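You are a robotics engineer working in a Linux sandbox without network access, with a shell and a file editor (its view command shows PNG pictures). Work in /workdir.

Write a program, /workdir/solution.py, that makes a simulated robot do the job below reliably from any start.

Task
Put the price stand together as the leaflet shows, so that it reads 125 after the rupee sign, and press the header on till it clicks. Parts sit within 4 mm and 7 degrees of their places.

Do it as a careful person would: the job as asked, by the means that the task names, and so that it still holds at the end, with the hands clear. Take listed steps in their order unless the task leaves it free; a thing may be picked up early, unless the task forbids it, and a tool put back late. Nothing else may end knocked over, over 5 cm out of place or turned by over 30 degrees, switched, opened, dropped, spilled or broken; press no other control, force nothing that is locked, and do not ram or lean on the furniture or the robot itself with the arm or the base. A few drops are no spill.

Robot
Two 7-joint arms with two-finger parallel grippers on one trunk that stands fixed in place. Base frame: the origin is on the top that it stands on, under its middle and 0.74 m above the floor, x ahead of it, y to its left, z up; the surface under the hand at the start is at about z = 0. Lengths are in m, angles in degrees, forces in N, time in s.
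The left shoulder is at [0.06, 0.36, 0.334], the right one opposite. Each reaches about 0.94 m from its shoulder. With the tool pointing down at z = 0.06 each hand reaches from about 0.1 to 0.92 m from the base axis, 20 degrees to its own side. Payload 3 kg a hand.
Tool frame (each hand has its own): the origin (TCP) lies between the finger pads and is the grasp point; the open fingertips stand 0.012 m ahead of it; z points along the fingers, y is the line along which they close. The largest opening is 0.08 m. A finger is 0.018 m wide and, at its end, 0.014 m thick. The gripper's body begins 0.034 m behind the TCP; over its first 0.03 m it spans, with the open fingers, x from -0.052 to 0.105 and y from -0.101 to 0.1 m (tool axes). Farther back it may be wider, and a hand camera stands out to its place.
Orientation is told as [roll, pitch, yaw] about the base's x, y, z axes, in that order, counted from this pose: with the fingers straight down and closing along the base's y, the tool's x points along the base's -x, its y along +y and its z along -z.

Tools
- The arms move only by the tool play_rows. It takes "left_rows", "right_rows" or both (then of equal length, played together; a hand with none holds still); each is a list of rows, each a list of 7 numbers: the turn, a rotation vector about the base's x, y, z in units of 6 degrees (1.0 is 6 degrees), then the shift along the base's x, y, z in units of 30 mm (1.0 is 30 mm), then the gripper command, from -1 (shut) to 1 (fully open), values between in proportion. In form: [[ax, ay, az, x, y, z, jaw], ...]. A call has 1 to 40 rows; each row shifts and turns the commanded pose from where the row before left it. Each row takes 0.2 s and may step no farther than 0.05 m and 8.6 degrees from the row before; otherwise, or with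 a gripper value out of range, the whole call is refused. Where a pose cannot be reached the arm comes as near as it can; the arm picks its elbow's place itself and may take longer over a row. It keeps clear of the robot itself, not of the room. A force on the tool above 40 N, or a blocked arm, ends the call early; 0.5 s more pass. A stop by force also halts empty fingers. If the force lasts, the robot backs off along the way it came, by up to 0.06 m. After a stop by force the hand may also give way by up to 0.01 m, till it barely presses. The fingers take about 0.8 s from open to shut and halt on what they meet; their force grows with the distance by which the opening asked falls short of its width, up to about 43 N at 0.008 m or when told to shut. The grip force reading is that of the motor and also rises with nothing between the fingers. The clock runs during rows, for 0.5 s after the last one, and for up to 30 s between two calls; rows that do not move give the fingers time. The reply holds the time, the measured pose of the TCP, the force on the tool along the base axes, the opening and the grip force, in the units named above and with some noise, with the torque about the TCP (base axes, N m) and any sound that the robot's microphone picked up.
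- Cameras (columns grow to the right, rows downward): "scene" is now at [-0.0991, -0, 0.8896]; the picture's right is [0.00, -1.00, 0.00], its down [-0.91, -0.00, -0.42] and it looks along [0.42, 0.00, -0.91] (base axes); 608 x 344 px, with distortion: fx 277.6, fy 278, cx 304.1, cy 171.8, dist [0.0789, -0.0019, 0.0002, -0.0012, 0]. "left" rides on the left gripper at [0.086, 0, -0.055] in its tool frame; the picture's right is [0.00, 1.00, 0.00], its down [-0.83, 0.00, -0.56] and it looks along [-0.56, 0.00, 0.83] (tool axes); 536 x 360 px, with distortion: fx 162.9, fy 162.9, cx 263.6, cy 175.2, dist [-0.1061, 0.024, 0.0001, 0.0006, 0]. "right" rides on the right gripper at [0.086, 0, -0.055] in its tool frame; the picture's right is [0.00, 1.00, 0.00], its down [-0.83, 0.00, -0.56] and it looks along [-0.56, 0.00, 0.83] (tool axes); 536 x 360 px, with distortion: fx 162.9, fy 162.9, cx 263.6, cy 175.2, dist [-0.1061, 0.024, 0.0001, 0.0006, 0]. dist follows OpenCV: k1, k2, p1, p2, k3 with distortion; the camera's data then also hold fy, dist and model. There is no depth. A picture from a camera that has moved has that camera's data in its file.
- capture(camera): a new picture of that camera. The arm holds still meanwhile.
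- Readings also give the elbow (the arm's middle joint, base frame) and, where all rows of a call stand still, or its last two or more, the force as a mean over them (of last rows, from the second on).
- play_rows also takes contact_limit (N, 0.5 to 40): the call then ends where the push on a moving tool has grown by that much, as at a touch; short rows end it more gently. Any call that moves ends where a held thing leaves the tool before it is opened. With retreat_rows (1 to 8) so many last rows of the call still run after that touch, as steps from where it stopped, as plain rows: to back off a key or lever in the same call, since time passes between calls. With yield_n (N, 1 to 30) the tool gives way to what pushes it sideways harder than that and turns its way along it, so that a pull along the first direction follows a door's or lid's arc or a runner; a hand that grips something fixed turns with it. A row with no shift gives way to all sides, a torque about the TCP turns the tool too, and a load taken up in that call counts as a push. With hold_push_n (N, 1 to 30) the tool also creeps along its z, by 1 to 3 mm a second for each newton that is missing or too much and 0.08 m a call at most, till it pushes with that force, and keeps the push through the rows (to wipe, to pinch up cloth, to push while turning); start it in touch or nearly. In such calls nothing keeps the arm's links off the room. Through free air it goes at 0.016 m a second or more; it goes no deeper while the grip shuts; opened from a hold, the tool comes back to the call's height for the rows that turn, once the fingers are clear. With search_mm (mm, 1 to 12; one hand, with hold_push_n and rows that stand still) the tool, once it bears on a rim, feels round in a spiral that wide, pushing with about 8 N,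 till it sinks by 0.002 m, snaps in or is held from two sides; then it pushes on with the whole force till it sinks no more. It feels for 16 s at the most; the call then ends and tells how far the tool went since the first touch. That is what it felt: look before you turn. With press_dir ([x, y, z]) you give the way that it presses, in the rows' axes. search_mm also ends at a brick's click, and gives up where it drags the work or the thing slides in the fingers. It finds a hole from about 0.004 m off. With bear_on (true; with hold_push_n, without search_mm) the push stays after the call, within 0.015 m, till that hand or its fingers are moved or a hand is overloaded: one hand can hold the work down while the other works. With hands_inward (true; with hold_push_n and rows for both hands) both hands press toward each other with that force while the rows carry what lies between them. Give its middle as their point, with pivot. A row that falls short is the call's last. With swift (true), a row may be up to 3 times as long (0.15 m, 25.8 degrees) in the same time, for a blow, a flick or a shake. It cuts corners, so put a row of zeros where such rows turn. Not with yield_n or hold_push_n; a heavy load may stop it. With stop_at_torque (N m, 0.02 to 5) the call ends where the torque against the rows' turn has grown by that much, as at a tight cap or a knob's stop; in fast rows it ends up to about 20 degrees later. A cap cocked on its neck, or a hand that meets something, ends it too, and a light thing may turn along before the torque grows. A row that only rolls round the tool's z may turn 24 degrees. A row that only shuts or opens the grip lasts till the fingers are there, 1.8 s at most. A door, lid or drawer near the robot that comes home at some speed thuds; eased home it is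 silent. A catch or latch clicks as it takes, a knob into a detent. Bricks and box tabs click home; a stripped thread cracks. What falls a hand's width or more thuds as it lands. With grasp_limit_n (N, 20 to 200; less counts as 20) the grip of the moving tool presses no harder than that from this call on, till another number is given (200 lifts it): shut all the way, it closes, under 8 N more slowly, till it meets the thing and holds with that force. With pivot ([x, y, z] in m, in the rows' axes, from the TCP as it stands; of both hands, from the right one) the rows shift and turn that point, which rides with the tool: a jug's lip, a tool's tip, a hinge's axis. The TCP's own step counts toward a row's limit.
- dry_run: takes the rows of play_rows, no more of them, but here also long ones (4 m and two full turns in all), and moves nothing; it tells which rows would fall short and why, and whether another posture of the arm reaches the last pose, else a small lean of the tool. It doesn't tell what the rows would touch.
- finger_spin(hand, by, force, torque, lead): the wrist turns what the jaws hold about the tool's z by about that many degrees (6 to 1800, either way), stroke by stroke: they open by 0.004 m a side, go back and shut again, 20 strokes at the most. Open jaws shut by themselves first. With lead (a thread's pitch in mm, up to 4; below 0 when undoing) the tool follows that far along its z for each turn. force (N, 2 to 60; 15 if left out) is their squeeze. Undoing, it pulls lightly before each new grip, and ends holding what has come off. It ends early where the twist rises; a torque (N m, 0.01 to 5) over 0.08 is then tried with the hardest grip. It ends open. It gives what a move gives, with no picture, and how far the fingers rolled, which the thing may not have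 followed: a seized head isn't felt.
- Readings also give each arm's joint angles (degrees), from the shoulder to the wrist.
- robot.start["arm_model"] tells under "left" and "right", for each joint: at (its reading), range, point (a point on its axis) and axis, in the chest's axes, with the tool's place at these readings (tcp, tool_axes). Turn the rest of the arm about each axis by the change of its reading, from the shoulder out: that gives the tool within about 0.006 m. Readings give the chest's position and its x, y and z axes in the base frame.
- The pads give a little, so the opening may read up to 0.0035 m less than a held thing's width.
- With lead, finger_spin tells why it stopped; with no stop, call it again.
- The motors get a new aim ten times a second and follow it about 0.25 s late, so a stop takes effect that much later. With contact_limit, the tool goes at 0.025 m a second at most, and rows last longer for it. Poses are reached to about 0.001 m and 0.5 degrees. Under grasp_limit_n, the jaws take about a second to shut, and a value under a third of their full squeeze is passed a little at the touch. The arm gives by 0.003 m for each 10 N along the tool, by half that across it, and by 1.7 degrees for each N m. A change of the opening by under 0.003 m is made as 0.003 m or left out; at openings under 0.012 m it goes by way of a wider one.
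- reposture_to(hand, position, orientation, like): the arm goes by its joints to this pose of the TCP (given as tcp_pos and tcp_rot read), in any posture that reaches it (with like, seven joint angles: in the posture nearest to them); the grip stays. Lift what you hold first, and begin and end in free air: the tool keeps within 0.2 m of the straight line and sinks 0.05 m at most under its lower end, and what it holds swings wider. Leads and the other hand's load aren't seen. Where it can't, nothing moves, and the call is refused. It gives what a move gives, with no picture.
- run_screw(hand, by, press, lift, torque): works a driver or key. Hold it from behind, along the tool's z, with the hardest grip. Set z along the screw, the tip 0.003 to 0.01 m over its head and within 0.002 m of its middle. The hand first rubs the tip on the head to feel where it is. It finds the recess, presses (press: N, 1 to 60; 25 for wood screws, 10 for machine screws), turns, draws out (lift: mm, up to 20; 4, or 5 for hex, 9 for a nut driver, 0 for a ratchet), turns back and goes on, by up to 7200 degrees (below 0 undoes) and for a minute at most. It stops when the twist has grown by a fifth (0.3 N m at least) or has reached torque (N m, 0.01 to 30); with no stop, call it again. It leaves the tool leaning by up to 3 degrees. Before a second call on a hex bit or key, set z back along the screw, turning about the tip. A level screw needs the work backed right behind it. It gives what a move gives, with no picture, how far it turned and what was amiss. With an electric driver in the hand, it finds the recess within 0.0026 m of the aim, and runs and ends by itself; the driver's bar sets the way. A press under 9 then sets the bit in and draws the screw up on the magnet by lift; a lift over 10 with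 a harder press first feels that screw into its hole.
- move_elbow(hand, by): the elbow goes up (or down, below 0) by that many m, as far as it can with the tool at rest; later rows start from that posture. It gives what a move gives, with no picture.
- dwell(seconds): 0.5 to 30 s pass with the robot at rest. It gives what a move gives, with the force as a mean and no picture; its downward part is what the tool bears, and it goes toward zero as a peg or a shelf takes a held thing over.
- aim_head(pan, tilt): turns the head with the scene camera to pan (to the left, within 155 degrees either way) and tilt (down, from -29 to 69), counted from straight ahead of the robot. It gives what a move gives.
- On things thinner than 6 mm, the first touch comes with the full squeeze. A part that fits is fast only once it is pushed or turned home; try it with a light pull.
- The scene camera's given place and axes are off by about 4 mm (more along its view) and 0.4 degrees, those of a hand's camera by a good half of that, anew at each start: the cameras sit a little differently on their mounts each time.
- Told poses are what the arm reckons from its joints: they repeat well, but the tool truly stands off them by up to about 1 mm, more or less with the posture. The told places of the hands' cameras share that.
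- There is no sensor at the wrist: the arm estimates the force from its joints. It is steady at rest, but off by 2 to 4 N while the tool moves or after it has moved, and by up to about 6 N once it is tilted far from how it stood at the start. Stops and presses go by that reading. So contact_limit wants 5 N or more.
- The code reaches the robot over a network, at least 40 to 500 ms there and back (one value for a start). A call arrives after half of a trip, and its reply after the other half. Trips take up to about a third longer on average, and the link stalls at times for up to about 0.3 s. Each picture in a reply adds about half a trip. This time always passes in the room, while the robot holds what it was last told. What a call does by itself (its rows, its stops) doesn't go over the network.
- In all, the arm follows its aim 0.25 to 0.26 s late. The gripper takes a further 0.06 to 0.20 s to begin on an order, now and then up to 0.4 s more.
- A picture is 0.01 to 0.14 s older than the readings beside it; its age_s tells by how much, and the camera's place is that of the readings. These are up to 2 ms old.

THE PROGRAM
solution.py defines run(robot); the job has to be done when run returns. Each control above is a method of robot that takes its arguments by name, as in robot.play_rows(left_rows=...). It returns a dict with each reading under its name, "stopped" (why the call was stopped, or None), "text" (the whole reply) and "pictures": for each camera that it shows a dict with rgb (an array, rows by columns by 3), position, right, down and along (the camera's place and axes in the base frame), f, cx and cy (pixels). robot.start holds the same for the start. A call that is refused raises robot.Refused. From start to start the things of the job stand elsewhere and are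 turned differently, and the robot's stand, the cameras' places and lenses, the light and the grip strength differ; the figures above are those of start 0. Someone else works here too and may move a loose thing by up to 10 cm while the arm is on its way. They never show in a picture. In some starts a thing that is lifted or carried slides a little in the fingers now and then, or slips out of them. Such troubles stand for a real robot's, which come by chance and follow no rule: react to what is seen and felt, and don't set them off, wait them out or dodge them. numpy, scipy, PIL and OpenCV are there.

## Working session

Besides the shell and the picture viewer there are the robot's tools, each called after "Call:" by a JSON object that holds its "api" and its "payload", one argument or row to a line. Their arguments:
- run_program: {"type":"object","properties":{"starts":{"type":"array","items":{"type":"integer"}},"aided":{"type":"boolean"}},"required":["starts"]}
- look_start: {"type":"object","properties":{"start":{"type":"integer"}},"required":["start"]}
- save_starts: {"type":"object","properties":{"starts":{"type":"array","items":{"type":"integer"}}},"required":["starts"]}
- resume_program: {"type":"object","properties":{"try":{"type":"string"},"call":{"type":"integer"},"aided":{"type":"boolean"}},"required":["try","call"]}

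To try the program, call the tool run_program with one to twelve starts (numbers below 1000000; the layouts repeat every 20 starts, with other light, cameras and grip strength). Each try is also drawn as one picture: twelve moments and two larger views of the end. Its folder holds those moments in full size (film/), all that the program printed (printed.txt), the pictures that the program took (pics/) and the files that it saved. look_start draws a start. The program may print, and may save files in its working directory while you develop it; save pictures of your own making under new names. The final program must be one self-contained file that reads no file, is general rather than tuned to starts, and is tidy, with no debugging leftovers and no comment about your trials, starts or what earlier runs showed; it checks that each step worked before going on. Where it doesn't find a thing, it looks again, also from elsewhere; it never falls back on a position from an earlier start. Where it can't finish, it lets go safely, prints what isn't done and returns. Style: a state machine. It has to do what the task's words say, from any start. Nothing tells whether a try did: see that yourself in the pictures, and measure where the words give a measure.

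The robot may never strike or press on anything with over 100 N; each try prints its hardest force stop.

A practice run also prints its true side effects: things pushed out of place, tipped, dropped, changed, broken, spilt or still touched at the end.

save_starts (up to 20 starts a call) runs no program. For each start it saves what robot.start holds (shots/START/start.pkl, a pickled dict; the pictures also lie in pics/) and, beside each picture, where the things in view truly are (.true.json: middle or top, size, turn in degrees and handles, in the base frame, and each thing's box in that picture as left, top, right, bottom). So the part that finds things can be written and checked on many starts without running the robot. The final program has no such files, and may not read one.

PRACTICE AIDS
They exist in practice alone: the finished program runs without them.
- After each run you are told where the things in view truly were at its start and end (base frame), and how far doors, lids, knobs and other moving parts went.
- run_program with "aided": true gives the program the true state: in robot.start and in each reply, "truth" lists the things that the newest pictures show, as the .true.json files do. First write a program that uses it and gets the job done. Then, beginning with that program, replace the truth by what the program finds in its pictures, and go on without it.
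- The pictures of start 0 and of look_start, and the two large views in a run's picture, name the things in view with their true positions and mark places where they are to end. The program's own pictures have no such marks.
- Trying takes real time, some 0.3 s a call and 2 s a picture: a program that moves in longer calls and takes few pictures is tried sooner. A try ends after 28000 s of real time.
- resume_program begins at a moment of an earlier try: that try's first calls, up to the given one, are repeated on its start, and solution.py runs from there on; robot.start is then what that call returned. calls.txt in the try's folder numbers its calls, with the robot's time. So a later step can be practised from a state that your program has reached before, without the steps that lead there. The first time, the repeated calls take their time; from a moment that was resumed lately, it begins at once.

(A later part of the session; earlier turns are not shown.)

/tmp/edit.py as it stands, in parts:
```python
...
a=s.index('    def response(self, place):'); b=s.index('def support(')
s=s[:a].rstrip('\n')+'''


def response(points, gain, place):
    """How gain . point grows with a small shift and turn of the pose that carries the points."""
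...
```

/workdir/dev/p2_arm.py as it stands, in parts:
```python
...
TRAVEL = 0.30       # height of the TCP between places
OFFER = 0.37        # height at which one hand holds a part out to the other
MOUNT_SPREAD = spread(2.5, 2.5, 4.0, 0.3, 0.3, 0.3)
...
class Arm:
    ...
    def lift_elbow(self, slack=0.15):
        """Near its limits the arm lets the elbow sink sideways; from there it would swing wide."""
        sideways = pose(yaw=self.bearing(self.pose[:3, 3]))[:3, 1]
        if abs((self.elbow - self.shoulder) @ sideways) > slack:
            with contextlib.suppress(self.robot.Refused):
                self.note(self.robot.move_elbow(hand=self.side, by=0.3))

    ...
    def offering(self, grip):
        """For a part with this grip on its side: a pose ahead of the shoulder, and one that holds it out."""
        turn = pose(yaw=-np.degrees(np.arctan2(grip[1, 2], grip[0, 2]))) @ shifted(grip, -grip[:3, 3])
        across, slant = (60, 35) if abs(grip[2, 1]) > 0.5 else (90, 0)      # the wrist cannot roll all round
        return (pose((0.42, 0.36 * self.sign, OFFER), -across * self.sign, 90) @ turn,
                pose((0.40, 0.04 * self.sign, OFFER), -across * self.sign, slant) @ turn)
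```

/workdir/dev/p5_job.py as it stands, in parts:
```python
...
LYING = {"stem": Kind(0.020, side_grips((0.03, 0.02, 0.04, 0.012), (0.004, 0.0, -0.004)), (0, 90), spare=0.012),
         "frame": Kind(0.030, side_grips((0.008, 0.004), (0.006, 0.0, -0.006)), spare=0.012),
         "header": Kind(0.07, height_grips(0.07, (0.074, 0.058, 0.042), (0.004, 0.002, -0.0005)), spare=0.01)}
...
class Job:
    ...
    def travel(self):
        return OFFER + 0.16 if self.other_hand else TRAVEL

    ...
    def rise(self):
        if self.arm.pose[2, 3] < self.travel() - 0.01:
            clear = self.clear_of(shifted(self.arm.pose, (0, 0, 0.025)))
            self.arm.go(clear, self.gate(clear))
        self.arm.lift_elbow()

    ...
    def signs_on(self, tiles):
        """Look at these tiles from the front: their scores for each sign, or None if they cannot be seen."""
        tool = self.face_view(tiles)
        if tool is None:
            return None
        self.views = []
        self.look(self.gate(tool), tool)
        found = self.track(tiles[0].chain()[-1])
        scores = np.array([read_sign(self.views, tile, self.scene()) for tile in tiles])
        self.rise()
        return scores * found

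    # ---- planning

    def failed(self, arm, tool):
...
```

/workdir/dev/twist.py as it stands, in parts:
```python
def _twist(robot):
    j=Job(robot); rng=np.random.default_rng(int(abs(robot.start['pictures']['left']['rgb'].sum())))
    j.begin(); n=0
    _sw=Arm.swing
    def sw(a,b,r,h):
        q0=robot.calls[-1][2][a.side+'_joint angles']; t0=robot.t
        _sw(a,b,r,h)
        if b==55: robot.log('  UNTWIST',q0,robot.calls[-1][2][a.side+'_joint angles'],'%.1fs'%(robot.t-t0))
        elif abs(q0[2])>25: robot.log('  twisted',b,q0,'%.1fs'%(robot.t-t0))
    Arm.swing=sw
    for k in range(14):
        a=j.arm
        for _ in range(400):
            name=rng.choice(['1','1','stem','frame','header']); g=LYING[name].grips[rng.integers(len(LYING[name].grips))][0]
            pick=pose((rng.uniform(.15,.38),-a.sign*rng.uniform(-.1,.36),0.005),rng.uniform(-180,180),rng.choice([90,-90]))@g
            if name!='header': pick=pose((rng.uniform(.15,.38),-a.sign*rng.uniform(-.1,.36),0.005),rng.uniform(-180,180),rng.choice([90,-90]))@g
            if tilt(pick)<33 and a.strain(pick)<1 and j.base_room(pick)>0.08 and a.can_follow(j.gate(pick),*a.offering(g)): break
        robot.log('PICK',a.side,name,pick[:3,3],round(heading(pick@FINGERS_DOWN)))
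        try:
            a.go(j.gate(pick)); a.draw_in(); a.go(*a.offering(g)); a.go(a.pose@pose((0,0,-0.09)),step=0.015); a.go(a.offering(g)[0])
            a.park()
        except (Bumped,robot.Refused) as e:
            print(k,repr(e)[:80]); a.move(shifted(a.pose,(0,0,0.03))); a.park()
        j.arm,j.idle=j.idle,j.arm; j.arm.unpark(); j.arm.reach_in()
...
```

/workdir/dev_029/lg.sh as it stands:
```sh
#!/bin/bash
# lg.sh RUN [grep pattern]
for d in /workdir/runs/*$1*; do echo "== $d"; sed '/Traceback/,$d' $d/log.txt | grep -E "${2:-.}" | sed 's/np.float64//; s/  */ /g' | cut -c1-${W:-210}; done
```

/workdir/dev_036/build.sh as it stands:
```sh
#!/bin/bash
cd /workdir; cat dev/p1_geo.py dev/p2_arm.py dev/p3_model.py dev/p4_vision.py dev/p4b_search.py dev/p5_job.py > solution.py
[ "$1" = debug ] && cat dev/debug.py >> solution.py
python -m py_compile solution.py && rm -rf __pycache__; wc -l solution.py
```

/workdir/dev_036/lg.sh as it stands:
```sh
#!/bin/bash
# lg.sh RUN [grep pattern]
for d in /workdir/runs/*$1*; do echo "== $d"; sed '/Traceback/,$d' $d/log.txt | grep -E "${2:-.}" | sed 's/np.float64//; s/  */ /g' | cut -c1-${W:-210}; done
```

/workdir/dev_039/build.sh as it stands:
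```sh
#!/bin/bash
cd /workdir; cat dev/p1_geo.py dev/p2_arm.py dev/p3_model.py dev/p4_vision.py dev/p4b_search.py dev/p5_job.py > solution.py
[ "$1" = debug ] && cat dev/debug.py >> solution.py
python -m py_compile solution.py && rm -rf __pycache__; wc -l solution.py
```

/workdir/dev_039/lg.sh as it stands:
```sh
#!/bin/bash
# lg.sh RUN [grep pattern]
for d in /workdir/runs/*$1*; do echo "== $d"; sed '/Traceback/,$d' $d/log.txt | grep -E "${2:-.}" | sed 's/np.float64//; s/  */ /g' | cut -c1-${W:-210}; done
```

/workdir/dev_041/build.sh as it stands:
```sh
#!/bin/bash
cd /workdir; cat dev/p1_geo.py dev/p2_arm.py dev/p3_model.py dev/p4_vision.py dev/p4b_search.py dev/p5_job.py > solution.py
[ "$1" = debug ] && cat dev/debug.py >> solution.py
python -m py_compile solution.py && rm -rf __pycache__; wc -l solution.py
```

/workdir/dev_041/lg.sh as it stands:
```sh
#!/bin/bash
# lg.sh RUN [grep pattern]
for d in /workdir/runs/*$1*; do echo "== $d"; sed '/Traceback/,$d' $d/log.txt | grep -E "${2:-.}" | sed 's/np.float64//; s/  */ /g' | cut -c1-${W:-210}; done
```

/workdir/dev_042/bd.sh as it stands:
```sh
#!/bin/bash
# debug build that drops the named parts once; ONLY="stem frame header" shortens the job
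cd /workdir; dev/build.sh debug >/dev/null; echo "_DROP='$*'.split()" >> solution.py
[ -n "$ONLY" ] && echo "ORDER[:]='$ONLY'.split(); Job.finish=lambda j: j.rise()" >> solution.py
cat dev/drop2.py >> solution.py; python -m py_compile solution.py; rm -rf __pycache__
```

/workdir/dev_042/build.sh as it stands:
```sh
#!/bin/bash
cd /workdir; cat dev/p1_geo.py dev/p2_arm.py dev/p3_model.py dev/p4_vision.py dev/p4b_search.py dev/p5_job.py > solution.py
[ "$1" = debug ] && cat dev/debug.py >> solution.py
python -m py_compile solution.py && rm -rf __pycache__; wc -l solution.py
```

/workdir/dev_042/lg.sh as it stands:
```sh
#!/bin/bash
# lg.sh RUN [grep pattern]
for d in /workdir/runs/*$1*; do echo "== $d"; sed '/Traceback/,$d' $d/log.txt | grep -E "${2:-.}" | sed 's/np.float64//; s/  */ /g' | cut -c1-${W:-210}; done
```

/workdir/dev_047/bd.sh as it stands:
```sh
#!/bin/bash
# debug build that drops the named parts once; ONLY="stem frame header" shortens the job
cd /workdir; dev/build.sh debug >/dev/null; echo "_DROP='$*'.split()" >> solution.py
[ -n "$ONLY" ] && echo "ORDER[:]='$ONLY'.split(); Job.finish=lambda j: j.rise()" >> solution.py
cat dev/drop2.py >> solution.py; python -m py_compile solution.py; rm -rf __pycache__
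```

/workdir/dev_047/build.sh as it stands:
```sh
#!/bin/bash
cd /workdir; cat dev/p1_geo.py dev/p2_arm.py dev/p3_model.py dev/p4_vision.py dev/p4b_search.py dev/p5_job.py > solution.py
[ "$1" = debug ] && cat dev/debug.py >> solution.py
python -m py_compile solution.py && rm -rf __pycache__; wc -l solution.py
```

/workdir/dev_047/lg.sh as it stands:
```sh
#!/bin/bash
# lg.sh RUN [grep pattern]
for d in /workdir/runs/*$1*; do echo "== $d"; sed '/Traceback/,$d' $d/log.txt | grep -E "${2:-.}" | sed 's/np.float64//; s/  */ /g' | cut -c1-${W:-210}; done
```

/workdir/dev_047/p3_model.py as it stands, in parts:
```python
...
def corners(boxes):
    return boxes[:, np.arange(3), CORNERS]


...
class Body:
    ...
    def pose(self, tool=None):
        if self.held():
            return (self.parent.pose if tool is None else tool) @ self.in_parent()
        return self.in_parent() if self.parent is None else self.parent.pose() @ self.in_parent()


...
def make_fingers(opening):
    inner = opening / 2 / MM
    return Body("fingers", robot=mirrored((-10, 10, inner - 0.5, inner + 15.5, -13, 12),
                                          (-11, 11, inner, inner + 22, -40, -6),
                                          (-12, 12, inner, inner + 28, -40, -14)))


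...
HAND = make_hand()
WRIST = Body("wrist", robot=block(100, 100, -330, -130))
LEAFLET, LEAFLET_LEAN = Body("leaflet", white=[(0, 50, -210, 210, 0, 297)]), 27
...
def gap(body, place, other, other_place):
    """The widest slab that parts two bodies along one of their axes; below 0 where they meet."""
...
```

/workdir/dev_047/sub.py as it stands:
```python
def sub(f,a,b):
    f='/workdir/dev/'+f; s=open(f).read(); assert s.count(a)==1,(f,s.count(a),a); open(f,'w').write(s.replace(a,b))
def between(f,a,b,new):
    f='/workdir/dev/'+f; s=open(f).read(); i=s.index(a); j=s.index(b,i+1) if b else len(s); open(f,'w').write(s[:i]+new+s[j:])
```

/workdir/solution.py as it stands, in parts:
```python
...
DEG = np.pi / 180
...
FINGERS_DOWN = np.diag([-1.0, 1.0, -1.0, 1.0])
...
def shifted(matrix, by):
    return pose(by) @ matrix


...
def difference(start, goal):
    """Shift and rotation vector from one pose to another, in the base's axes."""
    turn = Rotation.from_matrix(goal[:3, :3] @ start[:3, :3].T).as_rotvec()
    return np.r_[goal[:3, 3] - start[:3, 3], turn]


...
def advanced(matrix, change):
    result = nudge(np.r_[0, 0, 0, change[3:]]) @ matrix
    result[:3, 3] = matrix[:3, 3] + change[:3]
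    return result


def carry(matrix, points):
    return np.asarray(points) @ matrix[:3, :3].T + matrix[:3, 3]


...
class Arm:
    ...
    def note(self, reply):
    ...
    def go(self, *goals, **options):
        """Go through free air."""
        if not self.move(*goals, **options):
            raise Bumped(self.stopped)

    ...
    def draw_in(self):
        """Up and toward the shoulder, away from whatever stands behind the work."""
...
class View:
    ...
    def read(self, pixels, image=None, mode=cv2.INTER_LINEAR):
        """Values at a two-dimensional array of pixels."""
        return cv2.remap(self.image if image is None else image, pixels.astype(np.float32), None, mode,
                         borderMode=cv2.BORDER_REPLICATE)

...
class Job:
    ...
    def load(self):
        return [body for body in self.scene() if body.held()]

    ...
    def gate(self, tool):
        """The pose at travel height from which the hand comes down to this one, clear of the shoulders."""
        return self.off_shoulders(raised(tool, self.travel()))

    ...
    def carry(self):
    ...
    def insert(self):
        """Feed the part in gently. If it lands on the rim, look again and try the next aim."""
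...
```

```bash
cd /workdir; W=260 dev/lg.sh 050_ 'UNTW|twisted|!!|REFUSED|END'
```

```text
== /workdir/runs/050_start15
 40 120.3 !! move_elbow {'hand': 'left', 'by': 0.3} left hand out of reach, approached as far as the arm can: row 1
 67 205.5 !! move_elbow {'hand': 'left', 'by': 0.3} left hand out of reach, approached as far as the arm can: row 1
 82 252.7 !! move_elbow {'hand': 'right', 'by': 0.3} right hand out of reach, approached as far as the arm can: row 1
 85 263.0 twisted 70 [-5.8, -37.2, -27.9, 139.3, -17.0, 75.0, 15.6] 2.9s
110 345.1 !! move_elbow {'hand': 'right', 'by': 0.3} right hand out of reach, approached as far as the arm can: row 1
113 355.5 twisted 70 [-3.2, -38.2, -30.0, 139.2, -18.6, 75.8, 17.0] 3.0s
125 390.6 !! move_elbow {'hand': 'left', 'by': 0.3} left hand out of reach, approached as far as the arm can: row 1
128 400.0 twisted 70 [-9.9, -36.0, -25.1, 139.4, -14.3, 74.4, 13.2] 2.8s
139 432.2 !! move_elbow {'hand': 'right', 'by': 0.3} right hand out of reach, approached as far as the arm can: row 1
167 513.8 !! move_elbow {'hand': 'right', 'by': 0.3} right hand out of reach, approached as far as the arm can: row 1
183 565.0 twisted 70 [0.5, -39.2, -32.7, 139.0, -20.5, 76.3, 19.0] 3.1s
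194 592.4 !! move_elbow {'hand': 'right', 'by': 0.3} right hand out of reach, approached as far as the arm can: row 1
201 615.2 END cpu 411
== /workdir/runs/050_start18
 28 73.3 twisted 70 [5.0, -41.0, -35.9, 138.6, -23.1, 77.7, 21.3] 3.1s
 54 148.8 twisted 70 [3.7, -40.6, -35.1, 138.8, -22.7, 77.4, 20.9] 3.0s
 67 187.9 twisted 70 [1.0, -39.3, -32.9, 139.0, -20.9, 76.5, 19.3] 3.1s
 81 227.4 twisted 70 [-3.4, -37.8, -29.9, 139.2, -18.5, 75.7, 17.0] 2.8s
 94 263.2 twisted 70 [-6.4, -36.8, -27.5, 139.1, -16.4, 75.2, 14.8] 2.6s
107 301.2 twisted 70 [19.9, -50.3, -45.6, 137.7, -33.2, 83.7, 30.9] 3.3s
120 337.9 twisted 70 [12.5, -44.9, -41.0, 138.2, -28.1, 80.1, 26.0] 4.0s
147 412.4 twisted 70 [-5.1, -37.6, -28.5, 139.5, -17.4, 75.0, 16.2] 2.7s
161 452.7 twisted 70 [0.0, -39.0, -32.6, 138.8, -20.1, 76.4, 18.3] 2.8s
174 491.3 twisted 70 [8.9, -43.5, -38.7, 138.7, -25.9, 78.9, 23.9] 3.1s
187 525.2 twisted 70 [0.8, -39.7, -33.0, 139.2, -20.9, 76.5, 19.5] 2.9s
191 535.8 END cpu 369
== /workdir/runs/050_start2
 15 37.1 twisted 70 [1.6, -40.0, -33.6, 139.2, -21.7, 76.4, 19.7] 2.9s
 43 122.7 twisted 70 [2.3, -40.1, -34.1, 139.0, -21.9, 76.9, 20.3] 3.0s
 70 198.7 twisted 70 [5.6, -41.6, -36.3, 138.7, -23.8, 78.1, 22.1] 3.1s
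 97 273.6 twisted 70 [-3.7, -37.8, -29.5, 139.4, -18.1, 75.3, 16.8] 2.8s
110 312.4 twisted 70 [-7.2, -36.4, -26.9, 139.0, -16.5, 75.3, 15.1] 2.7s
123 349.0 twisted 70 [6.4, -41.7, -37.0, 138.6, -24.1, 77.9, 22.3] 3.8s
134 373.0 !! move_elbow {'hand': 'right', 'by': 0.3} right hand out of reach, approached as far as the arm can: row 1
189 531.0 twisted 70 [-6.6, -36.6, -27.3, 139.2, -16.4, 75.0, 14.7] 2.8s
193 541.7 END cpu 372
```

```bash
cd /workdir; python - <<'EOF'
s=open('/workdir/dev/twist.py').read()
s=s.replace("a.go(j.gate(pick)); a.draw_in();","""a.go(j.gate(pick))
            with contextlib.suppress(robot.Refused): a.note(robot.move_elbow(hand=a.side,by=-float(rng.uniform(.02,.07))))
            a.lift_elbow=lambda *k: None; a.draw_in(); del a.lift_elbow
           """)
s=s.replace("rng.uniform(-.1,.36)","rng.uniform(.15,.36)")
open('/workdir/dev/twist.py','w').write(s)
EOF
dev/build.sh debug; cat dev/twist.py >> solution.py; python -m py_compile solution.py; rm -rf __pycache__
```

```text
2015 solution.py
```

Call:
{"api": "run_program", "payload": {
  "starts": [18,2],
  "aided": true
}}

```text
start 18: the program ran to its end; ended at 643 s after 245 calls; force stops 0; side effects: none; picture: runs/051_start18/film.png
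truly, at the start (base frame, m): price stand foot middle [0.163, -0.038, 0.023], turned 76.0 degrees; price frame middle [0.295, 0.236, 0.057], turned -88.0 degrees; rupee sign tile middle [0.177, -0.259, 0.043], turned -95.0 degrees; figure one tile middle [0.241, -0.329, 0.065], turned -95.0 degrees; figure two tile middle [0.252, -0.201, 0.065], turned -95.0 degrees; figure five tile middle [0.183, -0.195, 0.043], turned -95.0 degrees; offer header middle [0.22, 0.233, 0.053], turned -88.0 degrees; price stand leaflet middle [0.431, -0.125, 0.133], turned -91.0 degrees; figure three tile middle [0.247, -0.265, 0.065], turned -95.0 degrees; tile holder middle [0.212, -0.262, 0.02], turned -95.0 degrees; figure seven tile middle [0.171, -0.322, 0.043], turned -95.0 degrees
truly, at the end (base frame, m): price stand foot middle [0.163, -0.038, 0.023], turned 76.0 degrees; rupee sign tile middle [0.177, -0.259, 0.043], turned -95.0 degrees; figure one tile middle [0.241, -0.329, 0.065], turned -95.0 degrees; figure two tile middle [0.252, -0.201, 0.065], turned -95.0 degrees; figure five tile middle [0.183, -0.195, 0.043], turned -95.0 degrees; offer header middle [0.22, 0.233, 0.053], turned -88.0 degrees; price stand leaflet middle [0.45, -0.13, 0.133], turned -89.0 degrees; rakhi packet middle [-0.085, -0.725, 0.009], turned -87.0 degrees; figure three tile middle [0.247, -0.265, 0.065], turned -95.0 degrees; parts holder middle [0.23, 0.233, 0.017], turned -88.0 degrees; tile holder middle [0.212, -0.262, 0.02], turned -95.0 degrees

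start 2: the program ran to its end; ended at 652 s after 237 calls; force stops 0; side effects: none; picture: runs/051_start2/film.png
truly, at the start (base frame, m): price stand foot middle [0.226, 0.0, 0.023], turned 168.0 degrees; square stem middle [0.164, 0.261, 0.049], turned -93.0 degrees; price frame middle [0.296, 0.255, 0.057], turned -93.0 degrees; rupee sign tile middle [0.178, -0.209, 0.043], turned -91.0 degrees; figure one tile middle [0.248, -0.273, 0.065], turned -91.0 degrees; figure two tile middle [0.249, -0.145, 0.065], turned -91.0 degrees; figure five tile middle [0.179, -0.145, 0.043], turned -91.0 degrees; offer header middle [0.222, 0.258, 0.053], turned -93.0 degrees; price stand leaflet middle [0.473, -0.008, 0.133], turned -94.0 degrees; figure three tile middle [0.248, -0.209, 0.065], turned -91.0 degrees; tile holder middle [0.213, -0.209, 0.02], turned -91.0 degrees; parts holder middle [0.232, 0.258, 0.017], turned -93.0 degrees; figure seven tile middle [0.178, -0.273, 0.043], turned -91.0 degrees
truly, at the end (base frame, m): price stand foot middle [0.226, 0.0, 0.023], turned 168.0 degrees; square stem middle [0.164, 0.261, 0.049], turned -93.0 degrees; rupee sign tile middle [0.178, -0.209, 0.043], turned -91.0 degrees; figure one tile middle [0.248, -0.273, 0.065], turned -91.0 degrees; figure two tile middle [0.249, -0.145, 0.065], turned -91.0 degrees; figure five tile middle [0.179, -0.145, 0.043], turned -91.0 degrees; offer header middle [0.222, 0.258, 0.053], turned -93.0 degrees; price stand leaflet middle [0.473, -0.008, 0.133], turned -94.0 degrees; rakhi packet middle [-0.085, -0.675, 0.009], turned -87.0 degrees; figure three tile middle [0.248, -0.209, 0.065], turned -91.0 degrees; tile holder middle [0.213,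 -0.209, 0.02], turned -91.0 degrees; parts holder middle [0.232, 0.258, 0.017], turned -93.0 degrees; figure seven tile middle [0.178, -0.273, 0.043], turned -91.0 degrees
```

```bash
cd /workdir; W=260 dev/lg.sh 051_ 'UNTW|twisted|!!|REFUSED|END' | grep -v "approached as far as the arm can: row 1$"
```

```text
== /workdir/runs/051_start18
 19 46.4 UNTWIST [44.6, 10.2, -103.8, 110.8, 10.4, 71.7, -7.3] [-50.4, -1.9, -4.4, 110.6, -0.3, 71.3, 0.4] 4.4s
 67 177.3 UNTWIST [-160.1, 6.5, 107.8, 110.5, -6.6, 71.6, 4.9] [-56.3, -1.8, 1.4, 110.5, -0.1, 71.5, 0.3] 4.0s
 85 223.7 UNTWIST [-152.5, 11.2, 102.3, 110.6, -11.4, 72.0, 8.2] [-57.9, -1.7, 2.9, 110.4, 0.0, 71.5, -0.1] 3.7s
103 272.2 UNTWIST [-159.3, 6.7, 107.0, 110.5, -6.6, 71.7, 5.0] [-60.7, -1.7, 5.6, 110.4, 0.4, 71.6, -0.1] 4.6s
121 320.7 UNTWIST [-152.3, 11.1, 102.1, 110.5, -11.5, 72.1, 8.7] [-56.4, -2.0, 1.5, 110.8, -0.1, 71.0, 0.1] 3.7s
139 369.1 UNTWIST [-149.7, 14.3, 100.7, 110.5, -14.5, 72.7, 10.5] [-77.4, -2.1, 22.1, 110.8, 0.7, 71.1, -0.5] 4.4s
157 413.4 UNTWIST [-151.9, 11.3, 101.6, 110.5, -11.5, 72.1, 8.3] [-54.3, -2.0, -0.6, 110.8, -0.2, 71.0, 0.1] 3.6s
166 432.2 !! play_rows {} right hand out of reach, approached as far as the arm can: row 2 (row 2: the arm would meet the other arm; short by 0.028 m and 0.0 degrees)
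172 454.2 twisted 70 [7.0, -42.3, -37.4, 138.6, -24.6, 78.4, 23.2] 3.1s
189 497.3 UNTWIST [-160.0, 7.5, 108.1, 110.9, -7.4, 71.2, 5.5] [-62.2, -1.8, 7.1, 110.4, 0.3, 71.5, -0.3] 3.8s
207 542.4 UNTWIST [-152.3, 11.3, 102.2, 110.5, -11.8, 72.0, 8.8] [-56.9, -2.1, 2.0, 110.9, -0.1, 71.0, 0.2] 3.7s
240 630.9 UNTWIST [-150.3, 13.0, 101.0, 110.4, -13.8, 72.6, 10.2] [-56.1, -1.7, 1.2, 110.3, -0.1, 71.6, 0.1] 3.6s
245 643.5 END cpu 403
== /workdir/runs/051_start2
 19 46.2 UNTWIST [-149.6, 14.0, 100.7, 110.3, -14.7, 73.0, 11.1] [-58.7, -2.0, 3.7, 110.8, 0.0, 71.3, -0.3] 3.6s
 67 179.7 UNTWIST [73.8, 3.2, -129.9, 111.0, 2.8, 70.9, -2.1] [-35.1, -2.0, -19.6, 110.7, -0.7, 71.2, 0.4] 4.6s
 85 229.8 UNTWIST [-150.1, 14.3, 101.1, 110.6, -14.7, 72.6, 11.0] [-59.8, -1.9, 4.8, 110.7, 0.0, 71.3, 0.0] 4.5s
116 317.5 UNTWIST [-152.4, 11.1, 102.2, 110.5, -11.3, 72.2, 8.2] [-55.4, -1.8, 0.4, 110.6, 0.0, 71.3, 0.0] 3.7s
134 364.7 UNTWIST [-156.7, 8.1, 105.2, 110.5, -8.6, 71.8, 6.4] [-60.0, -1.9, 5.0, 110.6, 0.1, 71.3, 0.0] 3.8s
166 455.8 UNTWIST [-153.0, 10.0, 102.3, 110.5, -10.4, 72.0, 7.6] [-57.1, -1.9, 2.0, 110.7, 0.2, 71.2, -0.1] 3.7s
176 482.7 !! play_rows {} left hand out of reach, approached as far as the arm can: row 26 (row 26: the arm would meet the robot's body; short by 0.005 m and 3.0 degrees)
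185 505.5 UNTWIST [79.5, 3.1, -135.5, 111.1, 2.3, 70.7, -2.0] [-38.8, -2.0, -16.0, 110.7, -0.5, 71.3, 0.3] 5.5s
201 554.4 twisted 70 [23.4, -52.3, -47.0, 137.1, -35.5, 85.7, 33.5] 3.6s
210 582.5 !! play_rows {} left hand out of reach, approached as far as the arm can: row 34 (row 34: the arm would meet the robot's body; short by 0.02 m and 3.0 degrees)
218 600.7 UNTWIST [79.4, 3.1, -135.4, 111.2, 2.5, 70.8, -1.7] [-43.2, -1.8, -11.7, 110.5, -0.3, 71.5, 0.4] 4.7s
237 652.4 END cpu 405
```

```bash
cd /workdir; grep -n "LEAFLET\|^HAND\|^WRIST\|^MAST\|^ARM_BASE" dev/p3_model.py dev/p4b_search.py; grep -n -A8 "def make_hand" dev/p3_model.py; dev/build.sh >/dev/null; cat > /tmp/lf.py <<'EOF'
import sys,pickle; sys.path.insert(0,'/workdir'); sys.dont_write_bytecode=True
from solution import *
rec=pickle.load(open(f'/workdir/runs/{sys.argv[1]}/rec.pkl','rb'))
T=rec['start']['truth']; T=T['things'] if isinstance(T,dict) else T
L=[t for t in T if t['name']=='price stand leaflet'][0]; print(L)
P=pose(L['centre'],L['yaw']+90)@pose((-0.0965,0,-0.133))@pose(pitch=27)
print(carry(P,corners(LEAFLET.boxes)).reshape(-1,3).round(3))
def tool(r,s):
    ro,pi,ya=r[s+'_tcp_rot']; return pose(r[s+'_tcp_pos'],ya,pi,ro)@FINGERS_DOWN
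last=rec['start']
for i,(n,k,r) in enumerate(rec['calls']):
    if not isinstance(r,dict) or 'left_tcp_pos' not in r: continue
    for s in('left','right'):
        if n=='play_rows' and s+'_rows' in k:
            t=tool(last,s); best=(9,None)
            for row in k[s+'_rows']:
                t=advanced(t,np.r_[np.array(row[3:6])*.03,np.array(row[:3])*6*DEG])
                for nm,sh in(('hand',HAND),('wrist',WRIST),('fing',make_fingers(.08))):
                    g=gap(sh,t,LEAFLET,P)
                    if g<best[0]: best=(g,nm,t)
            if best[0]<0.012: print(i+1,s,'%.3f'%best[0],best[1],best[2][:3,3].round(3),'z',best[2][:3,2].round(2),'x',best[2][:3,0].round(2))
    last=r
EOF
python /tmp/lf.py 051_start18; python /tmp/lf.py 050_start18
```

```text
dev/p3_model.py:131:HAND = make_hand()
dev/p3_model.py:132:WRIST = Body("wrist", robot=block(100, 100, -330, -130))
dev/p3_model.py:133:LEAFLET, LEAFLET_LEAN = Body("leaflet", white=[(0, 50, -210, 210, 0, 297)]), 27
dev/p3_model.py:136:MAST = Body("mast", robot=block(110, 110, 0, 60) + block(90, 70, 60, 140) + block(50, 50, 140, 900))
dev/p3_model.py:137:ARM_BASE = Body("arm's base", robot=[(-150, 75, -75, 75, 0, 140), (-150, 30, -100, 100, 0, 140)])
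dev/p4b_search.py:26:    ends = corners(LEAFLET.boxes)[0, [0, 1, 3, 2, 0]]
dev/p4b_search.py:32:        turn, scores = pose(yaw=yaw, pitch=LEAFLET_LEAN), 0
127:def make_hand():
128-    return Body("hand", grey=[(-33, 33, -101, 101, -130, -34), (-52, 105, -30, 30, -100, -34)])
129-
130-
131-HAND = make_hand()
132-WRIST = Body("wrist", robot=block(100, 100, -330, -130))
133-LEAFLET, LEAFLET_LEAN = Body("leaflet", white=[(0, 50, -210, 210, 0, 297)]), 27
134-RIB_AND_PEG = Body("rib and peg", wood=[(-12.7, -7.7, -89, 89, 18, 33), (55, 74.6, -9.8, 9.8, 18, 33)])
135-TABLE_TOP = Body("table", table=block(4000, 4000, -100, 0))
{'name': 'price stand leaflet', 'centre': [0.431, -0.125, 0.133], 'size': [0.42, 0.193, 0.265], 'yaw': -91.0, 'tilt': 0, 'foot_top_z': [0.0, 0.265]}
[[ 0.331 -0.333  0.   ]
 [ 0.466 -0.336  0.265]
 [ 0.338  0.087  0.   ]
 [ 0.473  0.084  0.265]
 [ 0.375 -0.334 -0.023]
 [ 0.51  -0.336  0.242]
 [ 0.383  0.086 -0.023]
 [ 0.518  0.084  0.242]]
30 right 0.005 hand [ 0.406 -0.138  0.371] z [ 0.    0.94 -0.34] x [-0.    0.34  0.94]
32 right -0.000 hand [ 0.407 -0.2    0.363] z [ 0.    0.94 -0.34] x [-0.    0.34  0.94]
46 left 0.004 hand [0.4   0.116 0.321] z [ 0.   -0.85  0.53] x [ 0.   -0.53 -0.85]
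59 right -0.036 wrist [ 0.4  -0.04  0.37] z [0.   0.85 0.53] x [-0.    0.53 -0.85]
60 right -0.057 wrist [ 0.4   -0.117  0.322] z [0.   0.85 0.52] x [ 0.    0.52 -0.85]
61 right -0.042 wrist [ 0.401 -0.136  0.326] z [0.   0.91 0.41] x [ 0.    0.41 -0.91]
95 right 0.009 hand [ 0.403 -0.089  0.37 ] z [ 0.    0.93 -0.37] x [ 0.   -0.37 -0.93]
131 right -0.036 wrist [ 0.4  -0.04  0.37] z [0.   0.85 0.53] x [ 0.    0.53 -0.85]
132 right -0.060 wrist [ 0.401 -0.117  0.323] z [-0.    0.85  0.53] x [-0.    0.53 -0.85]
133 right -0.046 wrist [ 0.403 -0.135  0.326] z [-0.    0.91  0.42] x [ 0.    0.42 -0.91]
167 right 0.011 hand [ 0.402 -0.065  0.37 ] z [ 0.    0.92 -0.39] x [0.   0.39 0.92]
{'name': 'price stand leaflet', 'centre': [0.431, -0.125, 0.133], 'size': [0.42, 0.193, 0.265], 'yaw': -91.0, 'tilt': 0, 'foot_top_z': [0.0, 0.265]}
[[ 0.331 -0.333  0.   ]
 [ 0.466 -0.336  0.265]
 [ 0.338  0.087  0.   ]
 [ 0.473  0.084  0.265]
 [ 0.375 -0.334 -0.023]
 [ 0.51  -0.336  0.242]
 [ 0.383  0.086 -0.023]
 [ 0.518  0.084  0.242]]
11 left 0.010 hand [0.401 0.108 0.339] z [-0.   -0.91  0.41] x [-0.   -0.41 -0.91]
23 right -0.020 wrist [ 0.4  -0.04  0.37] z [0.   0.91 0.41] x [-0.   -0.41  0.91]
24 right -0.037 wrist [ 0.401 -0.123  0.334] z [0.   0.91 0.41] x [ 0.   -0.41  0.91]
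25 right -0.021 hand [ 0.402 -0.141  0.336] z [0.   0.96 0.29] x [ 0.   -0.29  0.96]
49 right 0.009 hand [ 0.403 -0.089  0.37 ] z [ 0.    0.93 -0.37] x [-0.   -0.37 -0.93]
75 right 0.003 hand [ 0.408 -0.163  0.37 ] z [-0.    0.95 -0.32] x [-0.    0.32  0.95]
76 right -0.011 hand [ 0.402 -0.039  0.372] z [0.   0.96 0.27] x [-0.01 -0.27  0.96]
77 right -0.016 wrist [ 0.402 -0.125  0.346] z [-0.    0.96  0.28] x [-0.01 -0.28  0.96]
78 right -0.006 hand [ 0.409 -0.216  0.356] z [ 0.    0.95 -0.32] x [-0.    0.32  0.95]
102 right 0.009 hand [ 0.403 -0.089  0.37 ] z [ 0.    0.93 -0.37] x [-0.    0.37  0.93]
128 right 0.009 hand [ 0.405 -0.114  0.37 ] z [ 0.    0.88 -0.48] x [0.   0.48 0.88]
129 right 0.008 hand [ 0.405 -0.091  0.371] z [ 0.01  0.93 -0.37] x [0.   0.37 0.93]
155 right 0.003 hand [ 0.409 -0.188  0.37 ] z [ 0.    0.95 -0.3 ] x [-0.    0.3   0.95]
156 right -0.020 wrist [ 0.4   -0.041  0.371] z [-0.    0.91  0.4 ] x [ 0.   -0.4   0.91]
157 right -0.039 wrist [ 0.4   -0.123  0.335] z [-0.01  0.91  0.41] x [-0.   -0.41  0.91]
158 right -0.023 wrist [ 0.402 -0.141  0.337] z [-0.    0.96  0.29] x [-0.   -0.29  0.96]
```

```bash
cd /workdir; cat > /tmp/e.py <<'EOF'
exec(open('/workdir/dev/sub.py').read())
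sub('p2_arm.py','OFFER = 0.37        # height at which one hand holds a part out to the other','OFFER = 0.39        # least height at which one hand holds a part out to the other')
sub('p2_arm.py','''        return (pose((0.42, 0.36 * self.sign, OFFER), -across * self.sign, 90) @ turn,
                pose((0.40, 0.04 * self.sign, OFFER), -across * self.sign, slant) @ turn)
''','''        held_out = pose((0.40, 0.04 * self.sign, OFFER), -across * self.sign, slant) @ turn
        lift = 0.25 * max(0.0, held_out[2, 2])      # fingers that point upward have the wrist below them
        return (pose((0.42, 0.36 * self.sign, OFFER), -across * self.sign, 90) @ turn, shifted(held_out, (0, 0, lift)))
''')
sub('p5_job.py','return OFFER + 0.16 if self.other_hand else TRAVEL','return self.other_hand[0].pose()[2, 3] + 0.16 if self.other_hand else TRAVEL')
sub('p5_job.py','''        self.rise()
        self.arm.draw_in()
        self.arm.go(*self.arm.offering(self.plan.grip))
''','''        self.rise()
        self.arm.lift_elbow(0.05)
        self.arm.draw_in()
        self.arm.go(*self.arm.offering(self.plan.grip))
''')
EOF
python /tmp/e.py; dev/build.sh; cat > /tmp/of.py <<'EOF'
import sys,pickle; sys.path.insert(0,'/workdir'); sys.dont_write_bytecode=True
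from solution import *
class R: pass
r=R(); r.start=pickle.load(open('/workdir/shots/18/start.pkl','rb'))
j=Job(r)
for arm in (j.arm,j.idle):
  P=pose((0.431,0.12*arm.sign,0.133),0)@pose((-0.0965,0,-0.133))@pose(pitch=27)
  P2=shifted(P,(0,0.15*arm.sign,0))
  for name in('1','header'):
    res={}
    for g,c in LYING[name].grips:
        a,b=arm.offering(g); key=(round(b[2,2],2),round(b[2,0],1))
        if key in res: continue
        back=b@pose((0,0,-0.09)); ts=[advanced(a,s*difference(a,b)) for s in np.linspace(0,1,9)]+[advanced(a,s*difference(a,back)) for s in np.linspace(0,1,9)]
        res[key]=(min(gap(sh,t,LEAFLET,Q) for t in ts for sh in(HAND,WRIST) for Q in(P,P2)),max(carry(t,corners(np.vstack([HAND.boxes,WRIST.boxes])))[...,0].max() for t in ts),b[2,3])
    print(arm.side,name,{k:tuple(np.round(v,3).tolist()) for k,v in res.items()})
EOF
python /tmp/of.py | sed 's/np.float64//g'
```

```text
1903 solution.py
left 1 {((-0.53), (-0.8)): (0.025, 0.521, 0.39), ((-0.41), (-0.9)): (0.029, 0.521, 0.39), ((-0.28), (-1.0)): (0.023, 0.521, 0.39), ((-0.14), (-1.0)): (0.027, 0.521, 0.39), ((-0.0), (-1.0)): (0.021, 0.521, 0.39), ((0.14), (-1.0)): (0.035, 0.521, 0.425), ((0.28), (-1.0)): (0.031, 0.521, 0.459), ((0.41), (-0.9)): (0.021, 0.521, 0.492), ((0.53), (-0.8)): (0.014, 0.521, 0.522), ((-0.53), (0.8)): (0.025, 0.521, 0.39), ((-0.41), (0.9)): (0.029, 0.521, 0.39), ((-0.28), (1.0)): (0.023, 0.521, 0.39), ((-0.14), (1.0)): (0.027, 0.521, 0.39), ((-0.0), (1.0)): (0.021, 0.521, 0.39), ((0.14), (1.0)): (0.035, 0.521, 0.425), ((0.28), (1.0)): (0.031, 0.521, 0.459), ((0.41), (0.9)): (0.021, 0.521, 0.492), ((0.53), (0.8)): (0.014, 0.521, 0.522)}
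left header {((-0.57), (-0.0)): (0.055, 0.526, 0.39)}
right 1 {((-0.53), (-0.8)): (0.025, 0.521, 0.39), ((-0.41), (-0.9)): (0.029, 0.521, 0.39), ((-0.28), (-1.0)): (0.023, 0.521, 0.39), ((-0.14), (-1.0)): (0.027, 0.521, 0.39), ((-0.0), (-1.0)): (0.021, 0.521, 0.39), ((0.14), (-1.0)): (0.035, 0.521, 0.425), ((0.28), (-1.0)): (0.031, 0.521, 0.459), ((0.41), (-0.9)): (0.021, 0.521, 0.492), ((0.53), (-0.8)): (0.014, 0.521, 0.522), ((-0.53), (0.8)): (0.025, 0.521, 0.39), ((-0.41), (0.9)): (0.029, 0.521, 0.39), ((-0.28), (1.0)): (0.023, 0.521, 0.39), ((-0.14), (1.0)): (0.027, 0.521, 0.39), ((-0.0), (1.0)): (0.021, 0.521, 0.39), ((0.14), (1.0)): (0.035, 0.521, 0.425), ((0.28), (1.0)): (0.031, 0.521, 0.459), ((0.41), (0.9)): (0.021, 0.521, 0.492), ((0.53), (0.8)): (0.014, 0.521, 0.522)}
right header {((-0.57), (-0.0)): (0.085, 0.499, 0.39)}
```

```bash
cd /workdir; dev/bd.sh stem frame tile header; cat dev/story.py; cat dev/rl.sh
```

```text
import pickle,numpy as np,sys,glob
np.set_printoptions(precision=3,suppress=True,linewidth=200)
d=pickle.load(open(glob.glob(f'/workdir/runs/{sys.argv[1]}*/rec.pkl')[0],'rb')); c=d['calls']; last={}
for i,(nm,k,r) in enumerate(c):
    if nm=='capture' and r.get('truth'):
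        t=r['truth']
        for x in (t['things'] if isinstance(t,dict) else t):
            if x['name'] in('price stand foot','tile holder','parts holder','price stand leaflet','figure seven tile','figure three tile'):
                p=np.r_[x['centre'],x['yaw']/1000]; o=last.get(x['name'])
                if o is not None and np.linalg.norm(p-o)>0.0025: print(i+1,x['name'],p-o)
                if o is None or np.linalg.norm(p-o)>0.0025: last[x['name']]=p
    if nm=='play_rows' and isinstance(r,dict) and ('hold_push_n' in k or 'limit at' in str(r['stopped'])):
      s='left' if 'left_rows' in k else 'right'
      for n in (i-1,i):
        nm2,k2,r2=c[n]
        if nm2=='play_rows': print('  ',n+1,len(k2[s+'_rows']),{a:b for a,b in k2.items() if 'rows' not in a and 'dir' not in a},r2[s+'_tcp_pos'],r2[s+'_tcp_rot'],r2[s+'_contact_force'],str(r2['stopped'])[:18],str(r2['stopped'])[50:90])
#!/bin/bash
# rl.sh RUN: the recovery story, short
W=${W:-150} /workdir/dev/lg.sh $1 'DROP|DRAG|TAKE|LAY|found|plan|hold |!!|ways|CLEAR|slide |BACK|SWAP|GIVE|Error|SLIDE|elbow|leaflet' | grep -v 'heard: \(thud\|snap\)$' | sed -E 's/^ ?([0-9]+) [0-9.]+ /\1 /; s/play_rows //; s/ hand out of reach, approached as far as the arm can//; s/the arm would //; s/[]['"'"']//g'
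```

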